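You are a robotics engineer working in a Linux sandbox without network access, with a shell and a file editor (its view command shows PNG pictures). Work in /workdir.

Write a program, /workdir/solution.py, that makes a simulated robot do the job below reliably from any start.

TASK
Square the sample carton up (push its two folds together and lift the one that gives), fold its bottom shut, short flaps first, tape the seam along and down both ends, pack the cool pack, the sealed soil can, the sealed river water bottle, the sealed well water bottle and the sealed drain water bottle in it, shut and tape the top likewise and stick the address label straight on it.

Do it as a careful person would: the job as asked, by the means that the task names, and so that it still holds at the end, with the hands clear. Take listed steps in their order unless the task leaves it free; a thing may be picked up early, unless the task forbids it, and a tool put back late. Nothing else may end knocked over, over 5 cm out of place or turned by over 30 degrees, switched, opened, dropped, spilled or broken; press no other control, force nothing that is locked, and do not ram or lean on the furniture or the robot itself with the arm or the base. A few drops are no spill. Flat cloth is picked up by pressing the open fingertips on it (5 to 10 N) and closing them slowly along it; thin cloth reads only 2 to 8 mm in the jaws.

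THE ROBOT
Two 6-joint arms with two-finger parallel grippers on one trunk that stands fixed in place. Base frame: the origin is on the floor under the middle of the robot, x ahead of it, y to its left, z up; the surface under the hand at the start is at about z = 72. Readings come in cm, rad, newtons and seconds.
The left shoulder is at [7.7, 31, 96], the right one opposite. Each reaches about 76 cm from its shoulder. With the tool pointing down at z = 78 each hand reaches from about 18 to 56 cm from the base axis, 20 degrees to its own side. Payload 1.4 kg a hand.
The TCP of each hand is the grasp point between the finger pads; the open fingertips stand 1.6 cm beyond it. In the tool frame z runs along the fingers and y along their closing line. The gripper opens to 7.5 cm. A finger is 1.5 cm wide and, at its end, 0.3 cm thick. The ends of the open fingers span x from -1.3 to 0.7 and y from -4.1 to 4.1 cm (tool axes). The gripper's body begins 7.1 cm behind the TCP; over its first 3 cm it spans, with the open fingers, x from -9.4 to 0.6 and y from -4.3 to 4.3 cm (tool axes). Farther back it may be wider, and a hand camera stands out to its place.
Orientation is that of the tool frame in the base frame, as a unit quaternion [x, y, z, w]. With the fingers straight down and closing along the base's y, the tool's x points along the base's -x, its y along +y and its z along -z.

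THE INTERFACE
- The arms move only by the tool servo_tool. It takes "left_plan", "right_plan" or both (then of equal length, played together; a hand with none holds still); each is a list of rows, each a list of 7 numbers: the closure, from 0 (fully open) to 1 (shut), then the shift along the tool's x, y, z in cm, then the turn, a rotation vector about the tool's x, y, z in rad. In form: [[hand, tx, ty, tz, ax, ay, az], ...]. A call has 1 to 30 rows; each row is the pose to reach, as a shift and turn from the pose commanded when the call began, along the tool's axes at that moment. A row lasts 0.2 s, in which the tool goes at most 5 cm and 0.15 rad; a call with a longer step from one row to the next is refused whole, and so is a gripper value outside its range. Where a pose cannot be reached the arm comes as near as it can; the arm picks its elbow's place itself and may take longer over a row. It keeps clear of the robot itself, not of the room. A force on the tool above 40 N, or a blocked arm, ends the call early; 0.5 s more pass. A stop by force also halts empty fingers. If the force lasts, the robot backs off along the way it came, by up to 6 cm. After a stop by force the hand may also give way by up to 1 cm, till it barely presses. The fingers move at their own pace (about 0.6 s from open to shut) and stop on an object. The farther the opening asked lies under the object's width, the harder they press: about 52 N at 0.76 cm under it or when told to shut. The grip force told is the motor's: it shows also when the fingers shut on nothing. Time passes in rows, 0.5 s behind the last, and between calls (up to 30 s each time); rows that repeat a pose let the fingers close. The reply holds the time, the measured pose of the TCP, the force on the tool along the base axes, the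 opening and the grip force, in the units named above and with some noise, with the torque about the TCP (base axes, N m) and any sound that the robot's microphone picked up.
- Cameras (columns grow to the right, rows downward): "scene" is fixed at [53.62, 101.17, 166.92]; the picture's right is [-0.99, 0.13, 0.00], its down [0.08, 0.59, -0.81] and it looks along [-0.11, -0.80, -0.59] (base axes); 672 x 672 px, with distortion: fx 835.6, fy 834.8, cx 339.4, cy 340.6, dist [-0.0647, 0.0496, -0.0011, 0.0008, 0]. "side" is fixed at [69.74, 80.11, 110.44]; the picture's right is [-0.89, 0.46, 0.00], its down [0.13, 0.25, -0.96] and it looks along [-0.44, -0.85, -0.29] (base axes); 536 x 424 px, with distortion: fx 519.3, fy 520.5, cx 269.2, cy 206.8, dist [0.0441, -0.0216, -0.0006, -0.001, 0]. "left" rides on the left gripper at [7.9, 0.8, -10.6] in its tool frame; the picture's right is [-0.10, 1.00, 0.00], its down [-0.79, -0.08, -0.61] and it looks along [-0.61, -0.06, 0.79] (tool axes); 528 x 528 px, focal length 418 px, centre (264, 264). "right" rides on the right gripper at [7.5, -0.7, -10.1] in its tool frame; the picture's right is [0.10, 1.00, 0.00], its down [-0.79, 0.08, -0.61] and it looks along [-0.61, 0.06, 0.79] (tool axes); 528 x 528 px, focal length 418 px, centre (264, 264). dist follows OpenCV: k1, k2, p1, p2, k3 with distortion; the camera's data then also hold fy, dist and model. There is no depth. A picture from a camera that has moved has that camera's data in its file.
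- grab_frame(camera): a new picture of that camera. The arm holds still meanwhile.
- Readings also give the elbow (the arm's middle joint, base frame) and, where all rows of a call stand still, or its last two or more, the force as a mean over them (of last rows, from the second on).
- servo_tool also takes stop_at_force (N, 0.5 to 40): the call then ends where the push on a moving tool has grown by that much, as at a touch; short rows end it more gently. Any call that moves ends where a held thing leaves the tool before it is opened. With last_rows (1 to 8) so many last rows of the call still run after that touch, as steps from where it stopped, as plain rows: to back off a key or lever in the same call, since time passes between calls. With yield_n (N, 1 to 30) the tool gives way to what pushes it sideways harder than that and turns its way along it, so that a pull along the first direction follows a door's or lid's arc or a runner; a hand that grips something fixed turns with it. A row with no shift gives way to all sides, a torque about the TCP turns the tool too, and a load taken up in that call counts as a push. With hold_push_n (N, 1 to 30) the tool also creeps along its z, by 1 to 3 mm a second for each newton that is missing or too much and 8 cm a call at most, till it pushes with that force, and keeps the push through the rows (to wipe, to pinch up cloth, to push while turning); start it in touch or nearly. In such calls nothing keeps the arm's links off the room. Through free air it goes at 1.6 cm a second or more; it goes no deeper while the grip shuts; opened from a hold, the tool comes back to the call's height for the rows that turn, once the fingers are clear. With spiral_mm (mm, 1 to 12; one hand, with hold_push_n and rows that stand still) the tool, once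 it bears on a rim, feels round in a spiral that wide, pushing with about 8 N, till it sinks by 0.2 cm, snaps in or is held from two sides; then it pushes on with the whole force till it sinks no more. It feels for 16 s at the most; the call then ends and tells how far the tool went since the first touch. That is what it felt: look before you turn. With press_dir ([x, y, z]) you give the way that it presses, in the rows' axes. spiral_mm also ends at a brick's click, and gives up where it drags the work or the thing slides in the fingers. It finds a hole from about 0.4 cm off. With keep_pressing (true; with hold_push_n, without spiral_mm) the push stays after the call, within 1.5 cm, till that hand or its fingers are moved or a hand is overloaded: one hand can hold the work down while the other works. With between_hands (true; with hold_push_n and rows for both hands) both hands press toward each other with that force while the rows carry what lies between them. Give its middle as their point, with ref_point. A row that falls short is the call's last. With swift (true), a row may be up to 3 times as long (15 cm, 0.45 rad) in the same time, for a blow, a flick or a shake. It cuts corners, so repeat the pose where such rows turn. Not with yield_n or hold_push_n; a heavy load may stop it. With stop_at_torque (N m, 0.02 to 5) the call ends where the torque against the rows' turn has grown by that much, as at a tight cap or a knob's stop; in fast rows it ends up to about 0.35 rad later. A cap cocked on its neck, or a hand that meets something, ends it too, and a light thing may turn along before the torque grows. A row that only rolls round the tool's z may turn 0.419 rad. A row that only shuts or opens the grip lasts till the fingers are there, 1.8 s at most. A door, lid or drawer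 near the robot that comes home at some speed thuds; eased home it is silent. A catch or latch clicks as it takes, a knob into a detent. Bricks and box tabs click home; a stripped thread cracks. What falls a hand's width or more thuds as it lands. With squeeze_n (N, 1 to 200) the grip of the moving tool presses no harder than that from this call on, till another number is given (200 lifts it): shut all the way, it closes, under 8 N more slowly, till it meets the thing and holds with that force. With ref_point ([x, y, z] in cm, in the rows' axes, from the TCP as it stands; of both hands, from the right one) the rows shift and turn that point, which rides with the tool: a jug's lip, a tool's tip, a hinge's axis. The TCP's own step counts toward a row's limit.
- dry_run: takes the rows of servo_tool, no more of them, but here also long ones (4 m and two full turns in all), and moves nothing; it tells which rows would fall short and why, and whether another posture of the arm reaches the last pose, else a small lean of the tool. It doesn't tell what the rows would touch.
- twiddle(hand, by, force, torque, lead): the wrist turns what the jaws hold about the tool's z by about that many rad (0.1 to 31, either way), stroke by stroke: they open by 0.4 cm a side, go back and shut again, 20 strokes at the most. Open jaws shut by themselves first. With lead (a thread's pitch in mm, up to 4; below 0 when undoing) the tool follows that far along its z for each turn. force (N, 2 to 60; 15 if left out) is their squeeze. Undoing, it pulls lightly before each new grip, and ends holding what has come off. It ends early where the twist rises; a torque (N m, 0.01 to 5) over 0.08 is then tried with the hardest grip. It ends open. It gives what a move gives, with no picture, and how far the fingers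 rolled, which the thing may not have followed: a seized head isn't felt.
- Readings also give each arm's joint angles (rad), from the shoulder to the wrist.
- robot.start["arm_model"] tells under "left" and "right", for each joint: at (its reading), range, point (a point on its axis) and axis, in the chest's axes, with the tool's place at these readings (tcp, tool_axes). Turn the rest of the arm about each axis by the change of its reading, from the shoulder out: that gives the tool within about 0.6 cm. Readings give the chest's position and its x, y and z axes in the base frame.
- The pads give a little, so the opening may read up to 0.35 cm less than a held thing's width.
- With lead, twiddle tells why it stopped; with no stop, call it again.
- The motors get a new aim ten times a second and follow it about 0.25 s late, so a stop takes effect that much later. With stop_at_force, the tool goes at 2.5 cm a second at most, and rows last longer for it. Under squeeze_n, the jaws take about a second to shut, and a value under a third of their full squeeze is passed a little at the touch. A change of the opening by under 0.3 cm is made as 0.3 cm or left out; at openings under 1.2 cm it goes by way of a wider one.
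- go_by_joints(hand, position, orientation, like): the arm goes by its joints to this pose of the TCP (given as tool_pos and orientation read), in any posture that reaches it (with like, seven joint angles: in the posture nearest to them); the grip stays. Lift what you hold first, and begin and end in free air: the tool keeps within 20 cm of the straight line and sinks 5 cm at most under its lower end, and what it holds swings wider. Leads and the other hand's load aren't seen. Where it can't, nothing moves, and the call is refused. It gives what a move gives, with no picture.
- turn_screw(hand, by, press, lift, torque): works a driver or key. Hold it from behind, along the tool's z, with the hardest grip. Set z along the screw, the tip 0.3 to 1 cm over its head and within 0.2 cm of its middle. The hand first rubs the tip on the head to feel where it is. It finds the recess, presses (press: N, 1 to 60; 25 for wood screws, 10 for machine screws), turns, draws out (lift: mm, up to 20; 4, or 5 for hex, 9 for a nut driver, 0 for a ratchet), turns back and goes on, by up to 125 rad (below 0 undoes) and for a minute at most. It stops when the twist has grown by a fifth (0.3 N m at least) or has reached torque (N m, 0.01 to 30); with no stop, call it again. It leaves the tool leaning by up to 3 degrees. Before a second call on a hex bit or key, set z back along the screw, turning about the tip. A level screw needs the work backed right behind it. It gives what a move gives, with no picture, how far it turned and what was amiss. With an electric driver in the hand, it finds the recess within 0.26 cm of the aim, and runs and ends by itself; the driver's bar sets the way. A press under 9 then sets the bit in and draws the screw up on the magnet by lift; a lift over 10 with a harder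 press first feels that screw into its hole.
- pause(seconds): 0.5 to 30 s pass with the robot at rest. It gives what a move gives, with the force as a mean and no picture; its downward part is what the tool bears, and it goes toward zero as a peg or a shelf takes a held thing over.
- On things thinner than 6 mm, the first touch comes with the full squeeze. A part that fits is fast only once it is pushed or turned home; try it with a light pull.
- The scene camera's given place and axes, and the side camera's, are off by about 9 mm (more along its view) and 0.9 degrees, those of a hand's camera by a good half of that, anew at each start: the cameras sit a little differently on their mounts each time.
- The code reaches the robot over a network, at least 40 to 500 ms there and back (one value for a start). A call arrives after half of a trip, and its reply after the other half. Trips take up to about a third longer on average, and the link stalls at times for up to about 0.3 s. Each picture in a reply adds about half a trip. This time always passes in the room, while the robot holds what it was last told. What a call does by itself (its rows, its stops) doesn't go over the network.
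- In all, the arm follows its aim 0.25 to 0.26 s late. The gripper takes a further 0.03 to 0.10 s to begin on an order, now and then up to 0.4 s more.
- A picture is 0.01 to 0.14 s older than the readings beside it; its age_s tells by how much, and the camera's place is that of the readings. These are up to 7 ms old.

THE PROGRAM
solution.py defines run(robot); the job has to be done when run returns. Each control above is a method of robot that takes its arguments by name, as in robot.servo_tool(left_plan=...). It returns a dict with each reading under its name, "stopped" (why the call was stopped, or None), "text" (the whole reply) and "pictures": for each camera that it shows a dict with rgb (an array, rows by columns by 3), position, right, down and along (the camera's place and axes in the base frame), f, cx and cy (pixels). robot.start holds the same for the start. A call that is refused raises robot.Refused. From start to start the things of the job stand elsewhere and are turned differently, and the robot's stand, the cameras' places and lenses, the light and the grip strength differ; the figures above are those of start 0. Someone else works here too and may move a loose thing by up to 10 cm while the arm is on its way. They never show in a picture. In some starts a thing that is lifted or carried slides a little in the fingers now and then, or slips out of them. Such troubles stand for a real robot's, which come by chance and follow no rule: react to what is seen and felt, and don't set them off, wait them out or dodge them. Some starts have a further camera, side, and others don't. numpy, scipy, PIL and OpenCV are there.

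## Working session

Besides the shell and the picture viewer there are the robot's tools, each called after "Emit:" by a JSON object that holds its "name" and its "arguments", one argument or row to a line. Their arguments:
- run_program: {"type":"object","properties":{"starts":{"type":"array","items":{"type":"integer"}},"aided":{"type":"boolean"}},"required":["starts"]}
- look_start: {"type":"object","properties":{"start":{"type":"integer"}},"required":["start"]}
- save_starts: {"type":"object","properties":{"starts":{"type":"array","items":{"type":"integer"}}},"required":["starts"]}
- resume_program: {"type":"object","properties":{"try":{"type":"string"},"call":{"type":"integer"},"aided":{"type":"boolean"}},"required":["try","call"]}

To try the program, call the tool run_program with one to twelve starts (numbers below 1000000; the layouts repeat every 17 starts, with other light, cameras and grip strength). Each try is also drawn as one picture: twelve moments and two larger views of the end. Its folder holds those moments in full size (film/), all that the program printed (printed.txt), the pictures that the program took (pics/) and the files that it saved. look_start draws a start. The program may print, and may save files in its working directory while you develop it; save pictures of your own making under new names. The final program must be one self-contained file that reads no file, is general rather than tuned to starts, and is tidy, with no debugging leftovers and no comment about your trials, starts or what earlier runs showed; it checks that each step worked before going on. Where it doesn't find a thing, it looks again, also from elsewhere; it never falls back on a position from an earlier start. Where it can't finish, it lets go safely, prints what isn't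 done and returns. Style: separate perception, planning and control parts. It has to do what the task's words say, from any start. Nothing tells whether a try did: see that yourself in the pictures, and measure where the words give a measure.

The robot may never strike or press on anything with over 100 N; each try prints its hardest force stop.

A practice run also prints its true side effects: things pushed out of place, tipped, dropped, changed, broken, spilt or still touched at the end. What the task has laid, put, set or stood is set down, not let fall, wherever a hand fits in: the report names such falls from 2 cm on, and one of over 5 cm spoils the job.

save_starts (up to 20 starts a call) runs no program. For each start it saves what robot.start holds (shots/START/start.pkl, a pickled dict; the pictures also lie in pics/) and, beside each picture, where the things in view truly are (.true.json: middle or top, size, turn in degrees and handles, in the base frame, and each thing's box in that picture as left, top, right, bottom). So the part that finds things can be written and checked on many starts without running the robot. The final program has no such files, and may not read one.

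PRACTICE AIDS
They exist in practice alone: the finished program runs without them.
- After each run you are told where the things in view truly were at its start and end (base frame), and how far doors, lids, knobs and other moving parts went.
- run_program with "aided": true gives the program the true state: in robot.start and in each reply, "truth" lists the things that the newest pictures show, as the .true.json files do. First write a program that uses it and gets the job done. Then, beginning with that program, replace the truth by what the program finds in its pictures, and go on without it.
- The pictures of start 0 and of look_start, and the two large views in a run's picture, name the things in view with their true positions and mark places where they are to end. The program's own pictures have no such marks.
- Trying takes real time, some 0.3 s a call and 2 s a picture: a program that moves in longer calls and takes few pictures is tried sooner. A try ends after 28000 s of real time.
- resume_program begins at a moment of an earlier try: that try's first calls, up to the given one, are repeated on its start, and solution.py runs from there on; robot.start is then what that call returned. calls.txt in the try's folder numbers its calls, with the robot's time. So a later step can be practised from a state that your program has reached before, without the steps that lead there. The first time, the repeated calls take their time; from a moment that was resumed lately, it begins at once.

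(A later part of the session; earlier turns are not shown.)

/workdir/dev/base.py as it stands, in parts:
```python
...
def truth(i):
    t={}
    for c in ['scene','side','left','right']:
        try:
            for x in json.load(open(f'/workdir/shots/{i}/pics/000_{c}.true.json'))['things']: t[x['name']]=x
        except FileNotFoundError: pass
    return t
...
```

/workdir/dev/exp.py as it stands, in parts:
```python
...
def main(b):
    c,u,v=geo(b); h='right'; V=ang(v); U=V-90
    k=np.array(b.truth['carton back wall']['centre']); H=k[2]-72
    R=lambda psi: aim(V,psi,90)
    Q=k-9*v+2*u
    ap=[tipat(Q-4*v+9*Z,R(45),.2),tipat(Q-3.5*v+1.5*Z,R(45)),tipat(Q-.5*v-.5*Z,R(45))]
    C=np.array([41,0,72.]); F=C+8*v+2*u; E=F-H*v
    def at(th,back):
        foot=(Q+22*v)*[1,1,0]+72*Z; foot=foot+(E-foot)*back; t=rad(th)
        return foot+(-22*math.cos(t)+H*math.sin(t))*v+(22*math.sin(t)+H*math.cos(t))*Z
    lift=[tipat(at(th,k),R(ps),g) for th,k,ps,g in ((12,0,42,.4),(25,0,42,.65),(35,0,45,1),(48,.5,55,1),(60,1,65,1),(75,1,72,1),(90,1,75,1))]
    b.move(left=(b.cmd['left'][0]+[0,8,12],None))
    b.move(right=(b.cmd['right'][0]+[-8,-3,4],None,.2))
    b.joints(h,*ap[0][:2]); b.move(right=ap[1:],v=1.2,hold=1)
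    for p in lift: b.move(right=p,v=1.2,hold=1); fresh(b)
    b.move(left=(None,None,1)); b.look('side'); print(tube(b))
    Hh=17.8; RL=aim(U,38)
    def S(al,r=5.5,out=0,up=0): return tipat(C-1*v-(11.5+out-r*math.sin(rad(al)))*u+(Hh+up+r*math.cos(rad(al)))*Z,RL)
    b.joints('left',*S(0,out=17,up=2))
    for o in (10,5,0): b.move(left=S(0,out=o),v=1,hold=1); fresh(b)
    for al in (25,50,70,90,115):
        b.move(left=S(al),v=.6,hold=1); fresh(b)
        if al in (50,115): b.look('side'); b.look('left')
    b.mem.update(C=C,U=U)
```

```bash
cd /workdir/dev; cat base.py kin.py col.py ctl.py gun.py
```

```text
import numpy as np, cv2, math, pickle, json
from scipy.spatial.transform import Rotation as Rot
def unit(v):
    v=np.asarray(v,float); return v/np.linalg.norm(v,axis=-1,keepdims=True)
class Cam:
    def __init__(s,p):
        s.rgb=p.get('rgb'); s.pos=np.array(p['position'],float)
        R=np.array([p['right'],p['down'],p['along']],float).T
        u,_,vt=np.linalg.svd(R); s.R=u@vt
        s.K=np.array([[p['f'],0,p['cx']],[0,p.get('fy',p['f']),p['cy']],[0,0,1.]])
        s.dist=np.array(p.get('dist',np.zeros(5)),float)
    def proj(s,P):
        P=np.asarray(P,float); q=(P-s.pos)@s.R
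        x=q[...,0]/q[...,2]; y=q[...,1]/q[...,2]; k1,k2,p1,p2,k3=s.dist
        r2=x*x+y*y; g=1+r2*(k1+r2*(k2+r2*k3))
        xd=x*g+2*p1*x*y+p2*(r2+2*x*x); yd=y*g+p1*(r2+2*y*y)+2*p2*x*y
        return np.stack([s.K[0,0]*xd+s.K[0,2],s.K[1,1]*yd+s.K[1,2]],-1)
    def ray(s,uv):
        uv=np.asarray(uv,float); n=cv2.undistortPoints(uv.reshape(-1,1,2),s.K,s.dist).reshape(-1,2)
        return (np.c_[n,np.ones(len(n))]@s.R.T).reshape(uv.shape[:-1]+(3,))
    def at_z(s,uv,z):
        d=s.ray(uv); return s.pos+d*((z-s.pos[2])/d[...,2:3])
def load(path):
    p=json.load(open(path+'.json')); p['rgb']=cv2.imread(path+'.png')[...,::-1]; return Cam(p)
def truth(i):
    t={}
    for c in ['scene','side','left','right']:
        try:
            for x in json.load(open(f'/workdir/shots/{i}/pics/000_{c}.true.json'))['things']: t[x['name']]=x
        except FileNotFoundError: pass
    return t
def ortho(cam,z,x0,x1,y0,y1,res):
    xs=np.arange(x1,x0,-res); ys=np.arange(y1,y0,-res)
    X,Y=np.meshgrid(xs,ys,indexing='ij'); P=np.stack([X,Y,X*0+z],-1)
    uv=cam.proj(P).astype(np.float32); uv[((P-cam.pos)@cam.R[:,2])<5]=-1
    return cv2.remap(np.ascontiguousarray(cam.rgb[...,::-1]),uv[...,0],uv[...,1],cv2.INTER_LINEAR)
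from base import *
BASE={'left':np.array([6.,30.,96.]),'right':np.array([6.,-30.,96.])}
SGN={'left':-1,'right':1}
R0=np.array([[0,0,1.],[0,1,0],[-1,0,0]])
L1=26.4; L2=math.hypot(24.5,6); BEND=math.atan2(6,24.5); L3=7.4; TCP=np.array([4.4,0,16.63])
LO=np.array([-2.583,-1.536,0.035,-1.536,0.035,-2.059]); HI=np.array([3.019,2.059,3.054,1.536,3.107,2.059])
def rx(a): c,s=math.cos(a),math.sin(a); return np.array([[1,0,0],[0,c,-s],[0,s,c]])
def ry(a): c,s=math.cos(a),math.sin(a); return np.array([[c,0,s],[0,1,0],[-s,0,c]])
def rz(a): c,s=math.cos(a),math.sin(a); return np.array([[c,-s,0],[s,c,0],[0,0,1]])
def rv(v): return Rot.from_rotvec(v).as_matrix()
def fk(h,q):
    g=SGN[h]; A=rz(g*q[0]); S=BASE[h]+2*A[:,0]
    E=S+A@ry(q[1])@[0,0,L1]; P=E+A@ry(q[1]+q[2]-math.pi/2)@[24.5,0,6]
    B=A@ry(q[1]+q[2]-math.pi/2+q[3]); W=P+L3*B[:,0]
    R=B@rz(-g*(q[4]-math.pi/2))@rx(g*q[5])@R0
    return W+R@TCP,R,(S,E,P,W)
def ik(h,p,R):
    """vectorised; returns q (...,6), margin (...), points"""
    p=np.asarray(p,float); R=np.asarray(R,float); g=SGN[h]
    W=p-R@TCP; d=W-BASE[h]; yaw=np.arctan2(d[...,1],d[...,0])
    f=np.stack([np.cos(yaw),np.sin(yaw),0*yaw],-1); n=np.stack([-np.sin(yaw),np.cos(yaw),0*yaw],-1)
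    z=np.broadcast_to(R[...,2],W.shape); x=np.broadcast_to(R[...,0],W.shape); y=np.broadcast_to(R[...,1],W.shape)
    side=np.arcsin(np.clip((z*n).sum(-1),-1,1)); a=np.arctan2(-z[...,2],(z*f).sum(-1))
    a=np.where(a<-math.pi/2,a+2*math.pi,a)
    r=np.hypot(d[...,0],d[...,1])-2-L3*np.cos(a); hh=d[...,2]+L3*np.sin(a)
    D=np.hypot(r,hh); c=(D*D-L1*L1-L2*L2)/(2*L1*L2)
    e=np.arccos(np.clip(c,-1,1)); q2=np.arctan2(r,hh)-np.arctan2(L2*np.sin(e),L1+L2*np.cos(e)); q3=e+BEND
    q4=a-(q2+q3-math.pi/2)
    up=f*np.sin(a)[...,None]+np.array([0,0,1.])*np.cos(a)[...,None]
    roll=np.arctan2((y*up).sum(-1),-(x*up).sum(-1))
    q=np.stack([g*yaw,q2,q3,q4,math.pi/2-g*side,g*roll],-1)
    m=np.minimum(np.minimum(q-LO,HI-q).min(-1),(L1+L2-D)/10)
    S=BASE[h]+2*f; E=S+L1*(f*np.sin(q2)[...,None]+np.array([0,0,1.])*np.cos(q2)[...,None])
    P=W-L3*(f*np.cos(a)[...,None]-np.array([0,0,1.])*np.sin(a)[...,None])
    return q,m,(S,E,P,W)
def frame(z,x=None,y=None):
    z=unit(z)
    if y is not None: y=np.asarray(y,float); y=unit(y-z*(y@z)); x=np.cross(y,z)
    else: x=np.asarray(x,float); x=unit(x-z*(x@z)); y=np.cross(z,x)
    return np.array([x,y,z]).T
DOWN=np.array([[-1,0,0],[0,1,0],[0,0,-1.]])
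if __name__=='__main__':
    for i in range(0,17,4):
        s=pickle.load(open(f'/workdir/shots/{i}/start.pkl','rb'))
        for h in BASE:
            q=np.delete(s[h+'_joint angles'],2); p,R,_=fk(h,q)
            Rm=Rot.from_quat(s[h+'_orientation']).as_matrix()
            print(np.round(p-s[h+'_tool_pos'],2),np.round(Rot.from_matrix(R.T@Rm).as_rotvec(),3),np.round(ik(h,p,R)[0]-q,4))
    rng=np.random.default_rng(0)
    for k in range(6):
        h=['left','right'][k%2]; q=np.array([0,.6,1.5,0,1.57,0])+rng.uniform(-.9,.9,6); p,R,_=fk(h,q); print(np.round(ik(h,p,R)[0]-q,4))
from kin import *
Z=np.array([0,0,1.])
# x, y beyond the half gap, z, radius
FING=np.array([[.1,.2,1.15,.5],[-.1,.3,.2,.75],[-1.4,.3,-.3,.6],[-.3,.5,-1.2,1.],[-2.4,.5,-1.4,.9],[-.6,.9,-2.9,1.4],[-3,.8,-3,1.3],[-5.2,.8,-3.4,1.1],[-7.3,1.,-4.4,1.1],
 [-.8,1.4,-5,1.7],[-3.5,1.4,-5,1.7],[-6.2,1.4,-5.4,1.6],[-8.4,1.5,-5.2,1.3],[-.9,2.,-6.6,1.7],[-8,2.,-6.4,1.6]])
BODY=np.array([[x,y,-7.6,1.9] for x in (-1,-4.4,-7.8) for y in (-3,0,3)]+[[-8,0,-10.3,2],[-4.4,0,-11,3.1],[-4.4,0,-14,3.1],[-4.4,0,-17,3.3],[1,0,-12.2,.9],[4.5,0,-12.2,.9],[8.2,0,-12.,1.9]])
RAD=np.r_[FING[:,3],FING[:,3],BODY[:,3],[3.3,3.3,3.5,4.]+[3.2]*5+[4.5]+[3.3]*4]
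NF=2*len(FING); NH=NF+len(BODY)
def spheres(h,p,R,gap=0.):
    p=np.asarray(p,float); q,m,(S,E,P,W)=ik(h,p,R); R=np.broadcast_to(R,W.shape+(3,))
    f=FING[:,:3]+[0,gap/2,0]; loc=np.vstack([f,f*[1,-1,1],BODY[:,:3]])
    hand=np.broadcast_to(p,W.shape)[...,None,:]+np.einsum('...ij,kj->...ki',R,loc)
    d=(W-P)/L3; n=unit(np.cross(Z,S-BASE[h])); up=np.cross(d,n); fa=unit(P-E); K=E+6*unit(np.cross(fa,n)*24.5+fa*6)
    arm=[W+3.5*up,W+6.5*up,(W+P)/2+2*up,P]+[P+(K-P)*t for t in (.2,.4,.6,.8,1)]+[E]+[E+(S-E)*t for t in (.2,.4,.6,.8)]
    return np.concatenate([hand,np.stack(arm,-2)],-2),m
def box(c,half,R=np.eye(3)): return ('box',np.array(c,float),np.array(half,float),R)
def cyl(c,r,z0,z1): return ('cyl',np.array([c[0],c[1],(z0+z1)/2]),np.array([r,(z1-z0)/2]),None)
def sdf(o,P):
    k,c,half,R=o
    d=np.abs((P-c)@R)-half if k=='box' else np.stack([np.hypot(P[...,0]-c[0],P[...,1]-c[1]),np.abs(P[...,2]-c[2])],-1)-half
    return np.linalg.norm(np.maximum(d,0),axis=-1)+np.minimum(d.max(-1),0)
BEAM=box([3.8,0,82.4],[11.9,43.3,2.6])
TRUNK=[BEAM,cyl([0,0],6.5,0,85),cyl([-3.5,0],2.5,85,170),cyl([6,30],4.5,85,99),cyl([6,-30],4.5,85,99)]
def clear(S,obs,sel=slice(None)):
    return np.min([(sdf(o,S[...,sel,:])-RAD[sel]).min(-1) for o in obs],0)
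def self_clear(S): return np.minimum(clear(S,TRUNK[:3]),clear(S,TRUNK[3:],slice(0,NH+6)))
def pair_clear(A,B): return (np.linalg.norm(A[...,:,None,:]-B[...,None,:,:],axis=-1)-RAD[:,None]-RAD).min((-1,-2))
def draw_box(im,c,o,col=(0,255,255)):
    _,cc,half,R=o; P=np.array([[x,y,z] for x in (-1,1) for y in (-1,1) for z in (-1,1)])*half@R.T+cc
    for i in range(8):
        for j in (1,2,4):
            if not i&j: cv2.polylines(im,[np.int32(c.proj(np.linspace(P[i],P[i|j],6)))],False,col,1)
from col import *
import os, glob, time
np.set_printoptions(precision=2,suppress=True,linewidth=200)
HANDS=('left','right')
class Short(Exception): pass
class Bot:
    def __init__(s,robot):
        s.robot=robot; s.r=robot.start; s.n=0; s.truth={}; s.mem={}; s.log=[]
        s.cmd={h:s.pose(h) for h in HANDS}; s.grip={h:0. for h in HANDS}
        s.pics={c:Cam(p) for c,p in s.r.get('pictures',{}).items()}
        s._truth(s.r)
        if s.r.get('t',0)>0.01 or 't' not in s.r: s.restore()
    def restore(s):
        tr,call=open('/workdir/dev/resume.txt').read().split()
        st=pickle.load(open(glob.glob(f'/workdir/runs/{tr}*/state/{call}.pkl')[0],'rb'))
        s.cmd,s.grip,s.mem,s.r,s.truth=st; s.last_truth=s.r.get('truth',[]); s.n=int(call); print('resumed',tr,call,'t',s.r['t'],s.robot.start.get('t'))
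    def _truth(s,r):
        if 'truth' in r: s.last_truth=r['truth']
        for x in r.get('truth',[]): s.truth[x['name'].replace('sample ','').replace('sealed ','')]=x
    def save(s):
        os.makedirs('state',exist_ok=True)
        pickle.dump((s.cmd,s.grip,s.mem,{k:v for k,v in s.r.items() if k!='pictures'},s.truth),open(f'state/{s.n}.pkl','wb'))
    def call(s,name,**k):
        s.save(); s.n+=1
        r=getattr(s.robot,name)(**k); s._truth(r)
        if 'left_tool_pos' in r: s.r=r
        return r
    def pose(s,h): return np.array(s.r[h+'_tool_pos']),Rot.from_quat(s.r[h+'_orientation']).as_matrix()
    def q(s,h): return np.delete(s.r[h+'_joint angles'],2)
    def force(s,h): return np.array(s.r.get(h+'_mean force',s.r[h+'_force']))
    def gap(s,h): return s.r[h+'_finger_gap']
    def look(s,c,tag=''):
        r=s.call('grab_frame',camera=c); s.pics[c]=Cam(r['pictures'][c]); f=sorted(glob.glob(f'pics/*_{c}.png')); print(f'#{s.n} pic {os.path.basename(f[-1]) if f else c} {tag}'); return s.pics[c]
    def joints(s,h,p,R,like=None):
        q,m,_=ik(h,p,R)
        r=s.call('go_by_joints',hand=h,position=[float(v) for v in p],orientation=Rot.from_matrix(R).as_quat().tolist(),like=np.insert(q,2,0).tolist())
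        s.cmd[h]=(np.array(p,float),R); s.report('joints',[h],r); return r
    def report(s,tag,hands,r):
        out=[]
        for h in hands:
            p,R=s.pose(h); cp,cR=s.cmd[h]
            f=lambda v,n=1:','.join(f'{x:.{n}f}' for x in v)
            out.append(f"{h[0].upper()} p{f(p)} d{f(p-cp)} a{np.degrees(Rot.from_matrix(R@cR.T).magnitude()):.0f} F{f(s.force(h),0)} g{s.gap(h):.1f}")
        print(f"#{s.n} {tag}",' | '.join(out),r['stopped'] or '')
        for l in r['text'].split('\n'):
            if not l.startswith(('t:','stops so far','stopped in','left_','right_','chest','left joints allow','right joints allow')): print('    !',l[:220])
    def play(s,paths,tag='',**opt):
        """paths: hand -> list of (p,R,grip); one row each"""
        n=len(next(iter(paths.values())))
        for a in range(0,n,30):
            k={}
            for h,pl in paths.items():
                cp,cR=s.cmd[h]
                k[h+'_plan']=[[float(g)]+(cR.T@(p-cp)).tolist()+Rot.from_matrix(cR.T@R).as_rotvec().tolist() for p,R,g in pl[a:a+30]]
            r=s.call('servo_tool',**k,**opt)
            bad=bool(r['stopped']) or any('out of reach' in x for x in r)
            for h,pl in paths.items():
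                p,R,g=pl[a:a+30][-1]; s.cmd[h]=(np.array(p,float),R); s.grip[h]=g
            s.report(tag,list(paths),r)
            if bad:
                for h in paths: s.cmd[h]=s.pose(h)
                if not ('stop_at_force' in opt or s.mem.get('lenient')): raise Short()
                return False
        return True
    def move(s,tag='',v=2.0,w=0.1,hold=0,opt=None,**goals):
        """goals: hand=[(p,R[,grip]),...] way points; both hands keep step"""
        goals={h:(g if isinstance(g,list) else [g]) for h,g in goals.items()}
        cur={h:(*s.cmd[h],s.grip[h]) for h in goals}; paths={h:[] for h in goals}
        for i in range(max(map(len,goals.values()))):
            nx={}; n=1
            for h,g in goals.items():
                t=g[min(i,len(g)-1)]; c=cur[h]
                nx[h]=(c[0] if t[0] is None else np.array(t[0],float),c[1] if t[1] is None else t[1],t[2] if len(t)>2 else c[2])
                n=max(n,math.ceil(np.linalg.norm(nx[h][0]-c[0])/v-1e-6),math.ceil(Rot.from_matrix(c[1].T@nx[h][1]).magnitude()/w-1e-6))
            for h in goals:
                a,b=cur[h],nx[h]; d=Rot.from_matrix(a[1].T@b[1]).as_rotvec()
                paths[h]+=[(a[0]+(b[0]-a[0])*j/n,a[1]@rv(d*j/n),a[2]+(b[2]-a[2])*j/n) for j in range(1,n+1)]
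            cur=nx
        for h in goals: paths[h]+=[paths[h][-1]]*hold
        return s.play(paths,tag,**(opt or {}))
    def close(s,h,g,hold=2,**opt):
        return s.play({h:[(*s.cmd[h],g)]*(1+hold)},'grip',**opt)
Z=np.array([0,0,1.]); TIP=np.array([0.1,0,1.6])
def tipat(pt,R,*g,off=TIP): return (np.asarray(pt,float)-R@off,R,*g)
def show(b,flaps=True):
    t=b.truth; c=t['carton']; s=f"   T carton {c['centre']} yaw {c['yaw']} tilt {c['tilt']} |"
    for k,x in t.items():
        if 'now' in x and (flaps or 'wall' in k): s+=' '+''.join(w[0] for w in k.split()[1:]).replace('bb','Bb').replace('bt','Bt')+f"={x['now']:.0f}"
    print(s)
CAMOFF={'left':(np.array([7.95,.77,-10.6]),frame([-.61,-.06,.79],x=[-.1,1,0])),'right':(np.array([7.9,-.77,-10.5]),frame([-.61,.06,.79],x=[.1,1,0]))}
def view_pose(h,eye,target,up=0.2,obs=(),gap=7.5):
    """tool pose whose camera stands at eye and shows target above the picture's middle"""
    d=unit(np.asarray(target,float)-eye); best=None
    for a in range(0,360,10):
        C=frame(d,x=np.cross(d,Z)+[1e-4,0,0])@rz(math.radians(a))@rx(-up); R=C@CAMOFF[h][1].T; p=eye-R@CAMOFF[h][0]
        S,m=spheres(h,p,R,gap); sc=min(m,.4,self_clear(S)/8,((S[:,2]-RAD).min()-72)/10,clear(S,obs)/8 if obs else 9)+.01*m
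        if best is None or sc>best[0]: best=(sc,p,R)
    print('view margin',round(best[0],2)); return best[1:]
rad=math.radians
def geo(b):
    c=b.truth['carton']; a=rad(c['yaw']); u=np.array([math.cos(a),math.sin(a),0]); v=np.cross(Z,u); c=np.array(c['centre']); c[2]=72
    return c,u,v
def fresh(b,flaps=True):
    t={x['name'].replace('sample ',''):x for x in b.last_truth}; c=t.get('carton') or b.truth['carton']; s=f"   T {c['centre']} yaw {c['yaw']} tilt {c['tilt']}{'' if 'carton' in t else ' (old)'} |"
    for k,x in sorted(t.items()):
        if 'now' in x and (flaps or 'wall' in k):
            w=k.split()[1:]; s+=' '+w[0][0].upper()+w[1][0]+f"={x['now']:.0f}"
    print(s)
def tube(b):
    """centre, long vector (left->right wall), short vector (front->back wall)"""
    t={x['name'].replace('sample ',''):np.array(x['centre']) for x in b.last_truth if 'centre' in x}
    f,k,l,r=(t.get('carton'+n) for n in ('',' back wall',' left wall',' right wall'))
    c=(f+k)/2 if f is not None and k is not None else (l+r)/2
    a=(r-c if r is not None else c-l); s=(k-c if k is not None else c-f)
    return c,unit(a),unit(s)
def chk(h,poses,gap=0):
    out=[]
    for p in poses:
        S,m=spheres(h,p[0],p[1],gap); out.append(f'{float(m):.2f}/{float(self_clear(S)):.0f}')
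    print('   chk',h,' '.join(out))
def D(a): return np.array([math.cos(rad(a)),math.sin(rad(a)),0])
def ang(v): return math.degrees(math.atan2(v[1],v[0]))
def aim(head,psi,roll=0):
    """tool heading 'head' (deg), psi below the horizon; roll 0 = camera below/towards the robot"""
    return frame(D(head)*math.cos(rad(psi))-Z*math.sin(rad(psi)),y=D(head+90))@rz(rad(roll))
from ctl import *
ROLLER=np.array([14.15,-5.05,0])
def grasp_in_gun(beta,x=-6.,dz=-0.5):
    """tool pose in the gun frame"""
    b=math.radians(beta); return np.array([x,-1.7,dz]),frame([math.sin(b),0,-math.cos(b)],y=[0,1,0])
def gun_pose(roller,t,phi,cant=0):
    """roller centre, travel direction, lean in degrees -> gun centre, axes"""
    f=math.radians(phi); gx=-math.sin(f)*t-math.cos(f)*Z; gz=np.cross(Z,t); G=rv(t*math.radians(cant))@np.array([gx,np.cross(gz,gx),gz]).T
    return roller-G@ROLLER,G
def tool_for(g,gr): return g[0]+g[1]@gr[0],g[1]@gr[1]
def flipg(gr): return gr[0],gr[1]@rz(math.pi)
def gun_truth(b):
    g=b.truth['red tape gun']; return np.array(g['centre']),rz(math.radians(g['yaw']))
def gshow(b):
    print('   G',{k:v for k,v in b.truth['red tape gun'].items() if k in('centre','yaw','tilt','handles')},[ (k,v) for k,v in b.truth.items() if 'tape' in k and 'gun' not in k])
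```

View /workdir/start0/pics/000_scene.png

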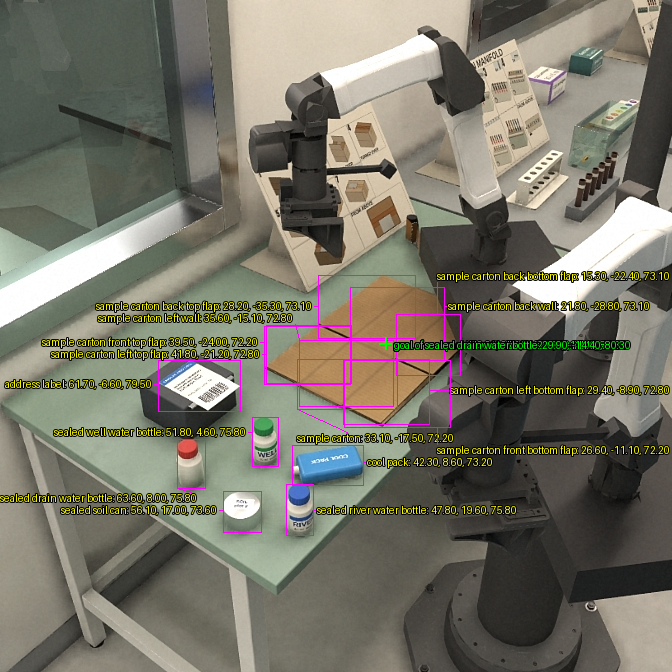

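```bash
cd /workdir; ls runs; ls runs/021_start7 runs/021_start7/pics; cat dev/dry.py dev/lg dev/mont.py; python3 - <<'E'
import sys; sys.path.insert(0,'dev')
from base import *
t=truth(7)
for k,v in t.items(): print(k,{a:b for a,b in v.items() if a not in('name','box')})
E
```

```text
002_start9
003_start9
004_start7
005_start7
006_start7
007_start7
008_start7
009_start7
010_start7
011_start7
012_start7
013_start7
014_start7
015_start7
016_start7
017_start7
018_start7
019_start7
020_start7
021_start7
022_start7
runs/021_start7:
calls.txt
exp_copy.py
film
film.png
log.txt
pics
printed.txt
solution.py
state

runs/021_start7/pics:
065_side.json
065_side.png
068_scene.json
068_scene.png
074_side.json
074_side.png
081_scene.json
081_scene.png
084_side.json
084_side.png
088_scene.json
088_scene.png
"""offline check of exp.main with an ideal robot"""
import sys; sys.path.insert(0,'/workdir/dev')
from ctl import *
import ctl, exp
class Fake:
    def __init__(s):
        tr,call=open('/workdir/dev/resume.txt').read().split()
        if call=='0': s.start=pickle.load(open(f'/workdir/shots/{tr}/start.pkl','rb')); s.start['truth']=list(truth(int(tr)).values()); s.r=dict(s.start); s.P={h:(np.array(s.r[h+'_tool_pos']),Rot.from_quat(s.r[h+'_orientation']).as_matrix()) for h in HANDS}; s.g={h:0 for h in HANDS}
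        else:
            st=pickle.load(open(glob.glob(f'/workdir/runs/{tr}*/state/{call}.pkl')[0],'rb')); s.start=st[3]; s.r=dict(st[3]); s.P=dict(st[0]); s.g=dict(st[1]); s.r['truth']=s.start['truth']=list(st[4].values())
        s.n=int(call)
    def rep(s):
        s.n+=1
        for h in HANDS: s.r[h+'_tool_pos']=s.P[h][0]; s.r[h+'_orientation']=Rot.from_matrix(s.P[h][1]).as_quat(); s.r[h+'_finger_gap']=7.5*(1-s.g[h])
        return {**{k:v for k,v in s.r.items() if 'out of reach' not in k},'stopped':None,'text':''}
    def check(s):
        S={}; o={}
        for h in HANDS:
            S[h],m=spheres(h,*s.P[h],7.5*(1-s.g[h])); o[h[0]+'ik']=m*10; o[h[0]+'self']=self_clear(S[h]); o[h[0]+'tab']=(S[h][:,2]-RAD).min()-71
        o['pair']=pair_clear(S['left'],S['right']); return o
    def warn(s,os_):
        w={k:round(float(min(o[k] for o in os_)),1) for k in os_[0]}; w={k:v for k,v in w.items() if v<1}
        if w: print(f'  WARN #{s.n+1}',w)
    def servo_tool(s,left_plan=None,right_plan=None,**k):
        P0=dict(s.P); o=[]
        for i in range(len(left_plan or right_plan)):
            for h,pl in (('left',left_plan),('right',right_plan)):
                if pl: r=pl[i]; s.P[h]=(P0[h][0]+P0[h][1]@r[1:4],P0[h][1]@rv(r[4:])); s.g[h]=r[0]
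            o.append(s.check())
        s.warn(o); return s.rep()
    def go_by_joints(s,hand,position,orientation,like):
        s.P[hand]=(np.array(position),Rot.from_quat(orientation).as_matrix()); s.warn([s.check()]); return s.rep()
    def pause(s,**k): return s.rep()
    def grab_frame(s,**k): return s.rep()
Bot.save=lambda s:0; Bot.report=lambda *a:0; Bot.look=lambda s,c,tag='':s.call('grab_frame') and None
exp.fresh=ctl.fresh=lambda *a,**k:0; exp.gshow=lambda *a:0
exp.main(Bot(Fake())); print('dry done')
#!/bin/bash
d=$(ls -d /workdir/runs/${1:-}* | tail -1); echo $d; cut -c1-${W:-190} $d/log.txt | tail -${2:-80}
import sys,glob,cv2,numpy as np,os
# usage: mont.py run cols size patterns...
def mont(files,cols,size,out='/workdir/tmp/z.png'):
    ims=[]
    for f in files:
        im=cv2.imread(f) if isinstance(f,str) else f
        sc=size/max(im.shape[:2]); im=cv2.resize(im,None,fx=sc,fy=sc,interpolation=cv2.INTER_AREA if sc<1 else cv2.INTER_CUBIC)
        o=np.zeros((size,size,3),np.uint8); o[:im.shape[0],:im.shape[1]]=im[:size,:size]
        if isinstance(f,str): cv2.putText(o,os.path.basename(f)[:-4],(4,16),0,.55,(0,255,255),2)
        ims.append(o)
    while len(ims)%cols: ims.append(ims[0]*0)
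    cv2.imwrite(out,np.vstack([np.hstack(ims[i:i+cols]) for i in range(0,len(ims),cols)]))
if __name__=='__main__':
    run=sorted(glob.glob(f'/workdir/runs/{sys.argv[1]}*'))[-1]; fs=[]
    for p in sys.argv[4:] or ['*']:
        fs+=[f for f in sorted(glob.glob(f'{run}/pics/{p}*.png')) if '000_' not in f or p.startswith('000')]
    print(run,len(fs)); mont(fs,int(sys.argv[2]),int(sys.argv[3]))
sample carton {'centre': [36.3, 14.1, 72.2], 'size': [23.0, 10.1, 0.4], 'yaw': -70.0, 'tilt': 0, 'foot_top_z': [72.0, 72.3]}
cool pack {'centre': [31.0, 35.9, 73.2], 'size': [10.8, 5.2, 2.4], 'yaw': -28.0, 'tilt': 0, 'foot_top_z': [72.0, 74.4]}
sample carton inside {'top': [32.1, 12.6, 80.3], 'size': [21.8, 14.8], 'yaw': -70.0}
sealed soil can {'centre': [43.6, 46.7, 73.6], 'size': [5.4, 5.4, 3.2], 'yaw': -84.0, 'tilt': 0, 'foot_top_z': [72.0, 75.2]}
sealed river water bottle {'centre': [56.0, 19.3, 75.8], 'size': [3.9, 3.9, 7.6], 'yaw': 133.0, 'tilt': 0, 'foot_top_z': [72.0, 79.6]}
sealed well water bottle {'centre': [48.2, 33.5, 75.8], 'size': [3.9, 3.9, 7.6], 'yaw': 167.0, 'tilt': 0, 'foot_top_z': [72.0, 79.6]}
sealed drain water bottle {'centre': [55.4, 54.7, 75.8], 'size': [3.9, 3.9, 7.6], 'yaw': 44.0, 'tilt': 0, 'foot_top_z': [72.0, 79.6]}
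address label {'centre': [58.8, 42.0, 79.5], 'size': [7.6, 11.4, 0.0], 'yaw': -82.0, 'tilt': 0, 'foot_top_z': [79.4, 79.6]}
red tape gun {'centre': [44.2, -27.6, 74.9], 'size': [30.7, 12.5, 5.8], 'yaw': 10.0, 'tilt': 0, 'foot_top_z': [72.0, 77.8], 'handles': [[35.3, -30.9, 74.9]]}
sample carton right bottom flap {'centre': [34.6, -7.2, 72.5], 'handles': [[30.7, -5.9, 72.4]], 'moves': 'turns', 'axis': [-0.33, 0.94, -0.03], 'pivot': [38.5, -5.9, 72.5], 'now': -0.0, 'shut_open': [90.0, 0.0]}
sample carton back bottom flap {'centre': [33.1, -4.0, 73.1], 'handles': [[31.3, -8.6, 73.1]], 'moves': 'turns', 'axis': [0.33, -0.94, 0.0], 'pivot': [36.9, -2.7, 73.1], 'now': 0.0, 'shut_open': [90.0, 0.0]}
sample carton right wall {'centre': [42.9, -4.3, 72.5], 'moves': 'turns', 'axis': [-0.94, -0.33, 0.0], 'pivot': [40.2, 3.2, 72.3], 'now': 2.0, 'shut_open': [90.0, 0.0]}
sample carton back wall {'centre': [41.7, -1.0, 73.1], 'moves': 'turns', 'axis': [-0.94, -0.33, 0.0], 'pivot': [45.5, -11.8, 72.9], 'now': 178.0, 'shut_open': [90.0, 0.0]}
```

```bash
cd /workdir; sed -i 's/R=lambda psi: aim(V,psi,90)/R=lambda psi: aim(V+8,psi,80)/' dev/exp.py; cat dev/resume.txt; python3 dev/dry.py
```

```text
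018 31
resumed 018 31 t 49.1 49.1
  WARN #32 {'rik': 0.1}
  WARN #33 {'rik': 0.6}
(array([37.7 ,  8.45, 78.15]), array([ 0.31, -0.95, -0.01]), array([ 0.21, -0.65,  0.73]))
  WARN #50 {'pair': 0.5}
  WARN #53 {'pair': 0.7}
dry done
```

Emit:
{"name": "resume_program", "arguments": {
  "try": "018_start7",
  "call": 31,
  "aided": true
}}

```text
start 7: the program ran to its end; ended at 89 s after 26 calls; force stops 0; side effects: pk carton back is still touched; pk carton back bottom is still touched; picture: runs/023_start7/film.png
truly, at the start (base frame, cm): sample carton middle [36.3, 14.1, 72.2], turned -70.0 degrees; cool pack middle [31.0, 35.9, 73.2], turned -28.0 degrees; sample carton inside top [32.1, 12.6, 80.3], turned -70.0 degrees; sealed soil can middle [43.6, 46.7, 73.6], turned -84.0 degrees; sealed river water bottle middle [56.0, 19.3, 75.8], turned 133.0 degrees; sealed well water bottle middle [48.2, 33.5, 75.8], turned 167.0 degrees; sealed drain water bottle middle [55.4, 54.7, 75.8], turned 44.0 degrees; address label middle [58.8, 42.0, 79.5], turned -82.0 degrees; red tape gun middle [44.2, -27.6, 74.9], turned 10.0 degrees; sample carton right bottom flap middle [34.6, -7.2, 72.5], turned to -0.0 degrees (shut 90.0, open 0.0); sample carton back bottom flap middle [33.1, -4.0, 73.1], turned to 0.0 degrees (shut 90.0, open 0.0); sample carton right wall middle [42.9, -4.3, 72.5], turned to 2.0 degrees (shut 90.0, open 0.0); sample carton back wall middle [41.7, -1.0, 73.1], turned to 178.0 degrees (shut 90.0, open 0.0)
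truly, at the end (base frame, cm): sample carton middle [36.1, 11.3, 84.8], turned -47.0 degrees; cool pack middle [31.0, 35.9, 73.2], turned -28.0 degrees; sample carton inside top [41.1, 15.8, 91.3], turned -47.0 degrees; sealed soil can middle [43.6, 46.7, 73.6], turned -84.0 degrees; sealed river water bottle middle [56.0, 19.3, 75.8], turned 133.0 degrees; sealed well water bottle middle [48.2, 33.5, 75.8], turned 167.0 degrees; sealed drain water bottle middle [55.4, 54.7, 75.8], turned 44.0 degrees; address label middle [58.8, 42.0, 79.5], turned -82.0 degrees; sample carton back bottom flap middle [46.6, -1.1, 93.7], turned to -3.1 degrees (shut 90.0, open 0.0); sample carton right bottom flap middle [48.2, -4.4, 92.9], turned to -1.5 degrees (shut 90.0, open 0.0); sample carton front bottom flap middle [34.4, 9.4, 93.6], turned to -1.5 degrees (shut 90.0, open 0.0); sample carton left bottom flap middle [32.7, 12.6, 93.5], turned to 1.3 degrees (shut 90.0, open 0.0); sample carton left wall middle [34.3, 14.4, 85.1], turned to 3.5 degrees (shut 90.0, open 0.0); sample carton back wall middle [48.1, 0.6, 84.8], turned to 176.5 degrees (shut 90.0, open 0.0); sample carton right wall middle [49.9, -2.6, 84.5], turned to 3.5 degrees (shut 90.0, open 0.0); sample carton front top flap middle [38.0, 13.3, 76.1], turned to 2.9 degrees (shut 90.0, open 0.0)
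truly, parts that move: sample carton right bottom flap turns from 90 (shut) to 0 (open) degrees: -0 at the start, -7.1 to -0 on the way, -1.5 at the end; sample carton back bottom flap turns from 90 (shut) to 0 (open) degrees: 0 at the start, -9.2 to 9.8 on the way, -3.1 at the end; sample carton right wall turns from 90 (shut) to 0 (open) degrees: 2 at the start, 2 to 52.4 on the way, 3.5 at the end; sample carton back wall turns from 90 (shut) to 0 (open) degrees: 178 at the start, 127.6 to 178 on the way, 176.5 at the end; sample carton left wall turns from 90 (shut) to 0 (open) degrees: 46.2 at the start, 3.5 to 46.2 on the way, 3.5 at the end; sample carton left bottom flap turns from 90 (shut) to 0 (open) degrees: 0 at the start, 0 to 7.4 on the way, 1.3 at the end; sample carton left top flap turns from 90 (shut) to 0 (open) degrees: 1.4 at the start, -3.5 to 1.4 on the way, -3.5 at the end; sample carton right top flap turns from 90 (shut) to 0 (open) degrees: -0 at the start, -0 to -0 on the way, -0 at the end
```

```bash
cd /workdir; dev/lg | grep -v pic; python3 dev/mont.py 0 3 480
```

```text
/workdir/runs/023_start7
resumed 018 31 t 49.1 49.5
#32  L p30.1,38.6,96.6 d0.2,-0.3,0.8 a2 F-2,-2,-0 g0.0 
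#33  R p38.3,-17.9,95.4 d0.0,0.2,0.0 a1 F4,1,1 g6.0 
#34 joints R p26.8,-3.1,94.3 d0.1,0.2,0.1 a0 F2,3,1 g6.0 
#35  R p29.8,-2.6,84.5 d-0.3,-0.4,-0.3 a1 F-1,-2,0 g6.0 
#36  R p32.8,-1.5,88.6 d-0.5,-0.4,-0.9 a1 F0,1,-3 g4.5 
   T [37.4, 13.8, 73.5] yaw -68.0 tilt 6 | Bb=-0 Bt=0 Bw=129 Fb=0 Lb=0 Rb=-0 Rt=-0 Rw=51
#37  R p37.0,-0.2,93.0 d-0.2,-0.4,-0.4 a1 F-2,-2,-1 g2.6 
   T [38.7, 14.1, 76.2] yaw -66.0 tilt 19 | Bb=-1 Bt=0 Bw=128 Fb=0 Lb=0 Rb=-0 Rt=-0 Rw=52
#38  R p41.5,1.7,97.2 d0.6,0.4,1.5 a4 F-2,-2,0 g0.3 
   T [38.7, 15.4, 79.4] yaw -58.0 tilt 31 | Bb=-8 Bt=0 Bw=138 Fb=0 Lb=0 Lw=42 Rb=-0 Rw=42
#39  R p39.5,-0.5,97.9 d0.7,0.7,0.1 a3 F0,1,-0 g0.3 
   T [33.9, 14.1, 81.1] yaw -57.0 tilt 41 | Bb=-9 Bt=0 Bw=149 Fb=0 Lb=0 Lw=31 Rb=-0 Rw=31
#40  R p37.3,-3.1,98.9 d0.7,0.6,0.3 a3 F-0,1,-1 g0.3 
   T [29.1, 10.9, 82.5] yaw -56.0 tilt 51 | Bb=-9 Bt=0 Bw=152 Fb=0 Lb=0 Rb=-0 Rt=-0 Rw=28
#41  R p43.0,-0.8,99.0 d-0.0,0.8,1.1 a3 F-4,-3,-0 g0.3 
   T [31.7, 11.9, 83.8] yaw -55.0 tilt 65 | Bb=-2 Bt=0 Bw=152 Fb=0 Lb=0 Rb=-0 Rt=-0 Rw=28
#42  R p48.2,1.5,98.4 d-0.7,1.2,2.9 a5 F-4,-1,3 g0.3 
   T [34.6, 13.4, 85.3] yaw -54.0 tilt 81 | Bb=10 Bt=0 Bw=154 Fb=0 Lb=0 Rb=-7 Rt=-0 Rw=26
#43  L p30.1,38.7,96.6 d0.2,-0.1,0.8 a2 F-1,-2,-0 g0.0 
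(array([41.85,  9.75, 85.65]), array([ 0.58, -0.81, -0.04]), array([ 0.9 , -0.44,  0.04]))
#45 joints L p31.0,28.2,98.3 d0.1,0.3,-0.1 a1 F0,1,-0 g0.0 
#46  L p33.1,21.1,96.5 d0.1,-0.1,0.1 a1 F2,1,0 g0.0 
   T [34.6, 13.3, 85.3] yaw -54.0 tilt 81 | Bb=10 Bw=153 Fb=0 Lb=0 Lt=-1 Lw=27 Rb=-7 Rw=27
#47  L p35.2,17.2,96.7 d0.6,0.7,0.3 a2 F1,2,0 g0.0 
   T [34.2, 12.5, 85.5] yaw -51.0 tilt 79 | Bb=9 Bw=152 Fb=-2 Lb=4 Lt=-1 Lw=28 Rb=-6 Rw=28
#48  L p37.2,13.4,96.5 d1.1,1.6,0.1 a5 F-1,6,0 g0.0 
   T [33.8, 11.6, 85.6] yaw -49.0 tilt 78 | Bb=6 Bw=157 Fb=-5 Lb=7 Lt=-3 Lw=23 Rb=-4 Rw=23
#49  L p38.4,11.4,96.2 d1.6,1.8,0.4 a6 F-0,7,1 g0.0 
   T [33.5, 11.3, 85.5] yaw -48.0 tilt 77 | Bb=4 Bw=160 Fb=-6 Lb=7 Lt=-4 Lw=20 Rb=-3 Rw=20
#50  L p37.8,10.0,94.7 d0.4,2.3,0.3 a4 F-3,10,5 g0.0 
   T [33.3, 10.9, 85.5] yaw -46.0 tilt 76 | Bb=0 Bw=165 Fb=-6 Ft=3 Lb=6 Lw=15 Rb=-2 Rw=15
#53  L p38.5,9.2,93.2 d0.7,2.4,0.5 a5 F-1,9,6 g0.0 
   T [35.0, 11.1, 85.1] yaw -46.0 tilt 75 | Bb=-1 Bw=172 Fb=-4 Ft=3 Lb=5 Lw=8 Rb=-2 Rw=8
#54  L p38.8,9.4,90.9 d0.9,2.8,0.0 a6 F-1,9,6 g0.0 
   T [35.0, 11.0, 85.0] yaw -45.0 tilt 75 | Bb=-2 Bw=173 Fb=-2 Ft=3 Lb=2 Lw=7 Rb=-2 Rw=7
#55  L p40.0,8.5,89.5 d2.4,1.5,0.9 a6 F3,5,4 g0.0 
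   T [36.1, 11.3, 84.8] yaw -47.0 tilt 74 | Bb=-3 Bw=176 Fb=-2 Ft=3 Lb=1 Lw=4 Rb=-2 Rw=4
/workdir/runs/023_start7 6
```

View /workdir/tmp/z.png

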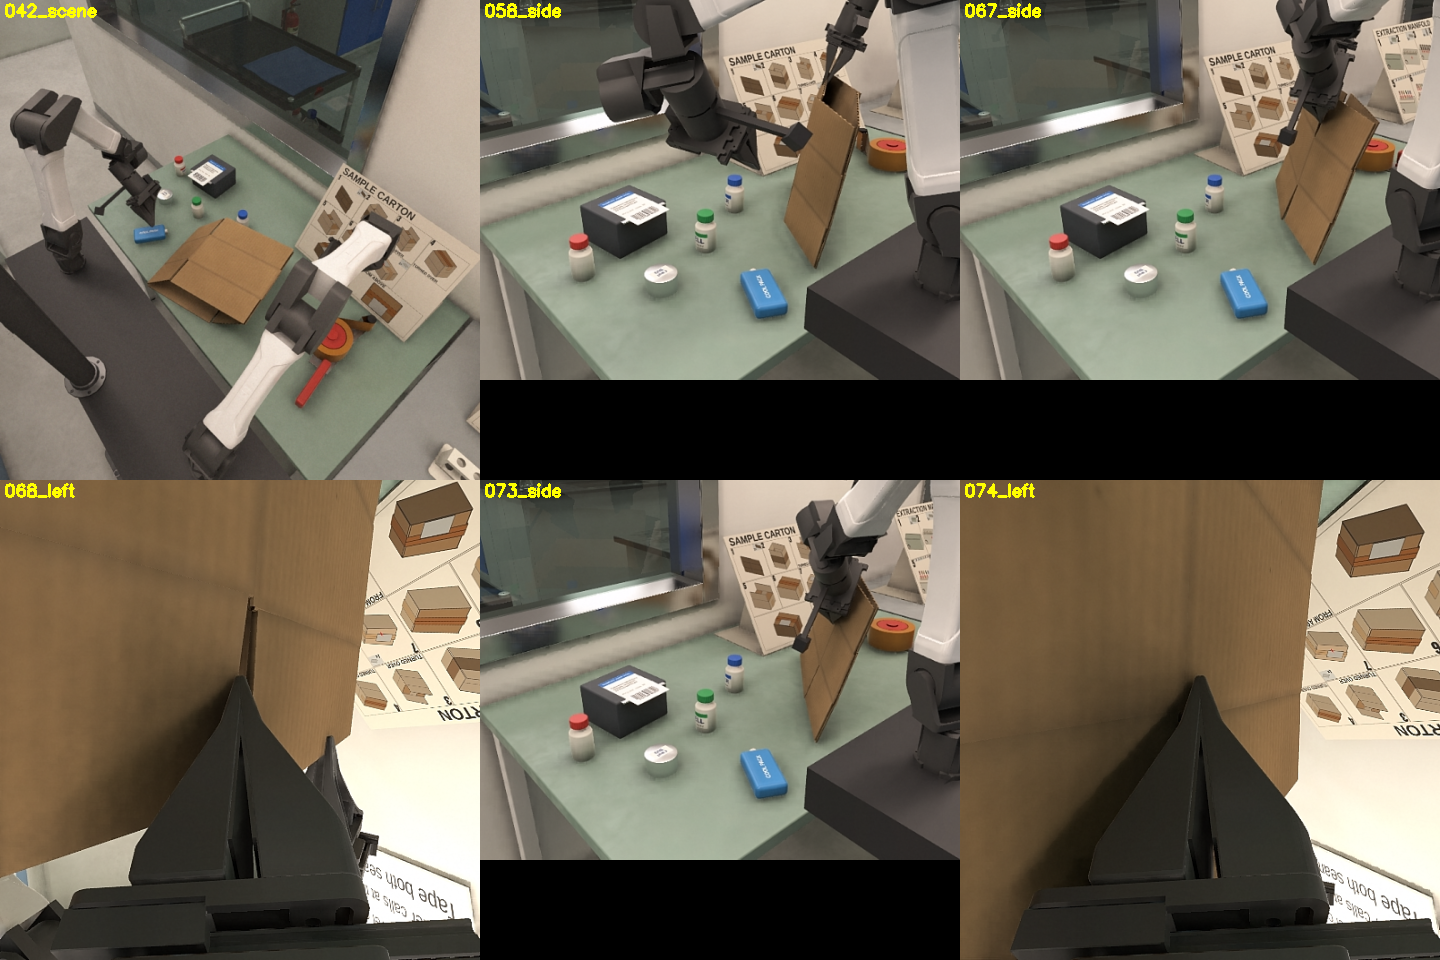

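```bash
cd /workdir
cat runs/021_start7/exp_copy.py; echo; dev/lg 021 | grep -v pic | tail -32; cat runs/022_start7/exp_copy.py
```

```text
from ctl import *
def main(b):
    p,R=b.cmd['right']; v=D(17)
    b.move(right=[(p+2.5*v,aim(17,68,-90)),(p+1.5*v+2*Z,aim(17,62,-90)),(p-2*v+7*Z,aim(17,55,-90))],v=1,hold=1); b.look('scene'); fresh(b)
    c,a,s=tube(b); c[2]=72; a,s=ang(a),ang(s); print(c,a,s)
    def P(c,a,s,z,g=None,ps=65):
        o={}
        for h,k in (('left',-1),('right',1)): o[h]=tipat(c+k*11.5*D(a)-k*1.5*D(s)+z*Z,aim(s,ps),*([g] if g is not None else []))
        return o
    b.move(left=(None,None,.35),right=(None,None,.35))
    for h in HANDS: b.joints(h,*P(c,a,s,28.5,ps=48)[h])
    b.move(**P(c,a,s,22.5),v=1,hold=1); b.look('side'); fresh(b,0)
    b.move(**P(c,a,s,22.5,1),hold=3); fresh(b)
    c2=np.array([42,2,72.])
    for k,a2,s2 in ((.5,-75,-10),(1,-78,12),(1,-95,30),(1,-115,42),(1,-95,25),(1,-78,12)):
        b.move(**P(c+(c2-c)*k,a2,s2,22.8),v=1,w=.08,hold=1); fresh(b,0)
        if a2==-115: b.look('scene')
    b.look('side'); b.move(**P(c2,-78,-8,22.6),v=1,hold=1); b.move(**P(c2,-78,-8,22.6,.3),hold=2); b.look('scene'); fresh(b)

/workdir/runs/021_start7
resumed 020 49 t 74.7 74.9
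#50  R p47.3,-4.0,102.2 d0.1,0.0,-0.4 a1 F3,2,1 g4.5 
   T [42.0, 8.2, 85.1] yaw -77.0 tilt 90 | Bb=2 Bw=143 Fb=0 Lb=0 Lw=37 Rb=-1 Rt=1 Rw=37
[48.35  3.15 72.  ] -77.33763593714258 -38.4943733543163
#52  L p30.1,38.7,96.5 d0.2,-0.1,0.8 a2 F-1,-1,-0 g4.9 | R p47.3,-4.0,102.2 d0.1,0.0,-0.4 a1 F1,1,0 g4.8 
#53 joints L p46.0,14.2,100.8 d-0.3,0.1,-1.0 a2 F-0,0,-2 g4.9 
#54 joints R p48.7,-6.3,102.4 d-0.2,0.2,0.6 a2 F-2,-2,-0 g4.8 
#55  L p46.5,13.9,96.1 d-0.0,0.1,0.1 a1 F-0,0,-0 g4.9 | R p49.0,-6.8,96.4 d-0.2,-0.0,0.4 a1 F-2,-1,0 g4.8 
   T [42.0, 8.2, 85.1] yaw -77.0 tilt 90 | Bw=143 Lw=37 Rw=37
#57  L p46.5,14.0,96.1 d-0.0,0.2,0.1 a1 F-1,1,-0 g0.3 | R p49.1,-6.9,96.4 d-0.2,-0.1,0.4 a1 F-3,-2,0 g0.3 
   T [42.0, 8.3, 85.2] yaw -76.0 tilt 90 | Bb=2 Bw=143 Fb=0 Lb=0 Lt=-1 Lw=37 Rb=-3 Rw=37
#58  L p44.2,13.8,96.7 d1.1,0.3,0.4 a2 F2,-0,2 g0.3 | R p46.5,-8.4,96.3 d0.4,-0.3,-0.0 a2 F3,2,3 g0.3 
   T [38.4, 4.5, 85.3] yaw -75.0 tilt 88 | Bw=117 Lw=63 Rw=63
#59  L p41.6,13.8,96.6 d1.1,0.4,0.3 a3 F1,-0,1 g0.3 | R p42.4,-10.2,96.2 d-0.0,-0.5,-0.1 a1 F5,2,3 g0.3 
   T [34.9, 0.9, 85.2] yaw -79.0 tilt 89 | Bw=91 Lw=89 Rw=89
#60  L p44.2,14.4,96.8 d0.4,0.5,0.5 a3 F-4,1,-2 g0.3 | R p39.4,-11.1,96.2 d0.2,-0.6,-0.1 a2 F4,2,3 g0.3 
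   T [35.4, -1.4, 85.3] yaw -94.0 tilt 89 | Bw=59 Lw=121 Rw=121
#61  L p45.3,14.1,96.3 d-2.2,1.1,0.0 a8 F-8,2,-1 g0.3 | R p37.6,-10.8,96.0 d2.0,-1.0,-0.3 a6 F7,1,1 g0.3 
   T [35.2, -2.2, 85.2] yaw -100.0 tilt 90 | Bw=45 Lw=135 Rw=135
#63  L p43.6,14.3,96.4 d-0.2,0.5,0.1 a1 F4,-1,4 g0.3 | R p39.9,-10.8,96.6 d0.8,-0.5,0.3 a3 F-2,-2,-0 g0.3 
   T [35.2, -1.2, 85.4] yaw -91.0 tilt 89 | Bw=65 Lw=115 Rw=115
#64  L p40.6,13.8,96.4 d0.1,0.4,0.1 a1 F3,0,3 g0.3 | R p43.2,-9.9,96.8 d0.8,-0.2,0.5 a3 F-0,-1,-2 g0.3 
   T [34.9, 0.5, 85.4] yaw -74.0 tilt 89 | Bw=94 Lw=86 Rw=86
#66  L p39.9,12.9,96.2 d-0.6,-0.2,0.1 a2 F3,-2,2 g0.3 | R p43.0,-9.7,96.6 d0.7,-0.7,0.5 a3 F-2,-1,-0 g0.3 
#67  L p39.9,12.8,96.2 d-0.6,-0.3,0.1 a3 F0,-0,0 g5.2 | R p42.4,-9.4,96.1 d0.1,-0.4,0.0 a1 F-0,-1,-1 g5.3 
   T [33.9, 2.4, 85.1] yaw -72.0 tilt 90 | Bb=-2 Bw=116 Fb=-1 Lb=-1 Lt=-1 Lw=64 Rb=-1 Rw=64
from ctl import *
def main(b):
    c,a,s=tube(b); c[2]=72; print(c,ang(a),ang(s))
    A=(ang(a)+ang(s)-90)/2; u=D(A); v=D(A+90); H=17.8
    b.move(**{h:(b.cmd[h][0]+6.5*Z,aim(-8,45)) for h in HANDS},v=1.5)
    def S(al,r=5.5,out=0,up=0):
        return {h:tipat(c+k*(11.5+out-r*math.sin(rad(al)))*u+(H+up+r*math.cos(rad(al)))*Z,aim(A+(0 if k<0 else 180),45)) for h,k in (('left',-1),('right',1))}
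    b.move(**S(0,out=5,up=6)); b.move(**S(0,out=4),hold=1)
    for al in (0,20,45,70,90,110,125):
        b.move(**S(al),v=.6,hold=1); fresh(b)
        if al in (45,110): b.look('side'); b.look('left')
    for al in (90,50): b.move(**S(al,up=1),v=1,hold=1); fresh(b)
    b.move(**S(30,out=2,up=6),v=1,hold=1); b.look('side'); b.look('left'); fresh(b)
```

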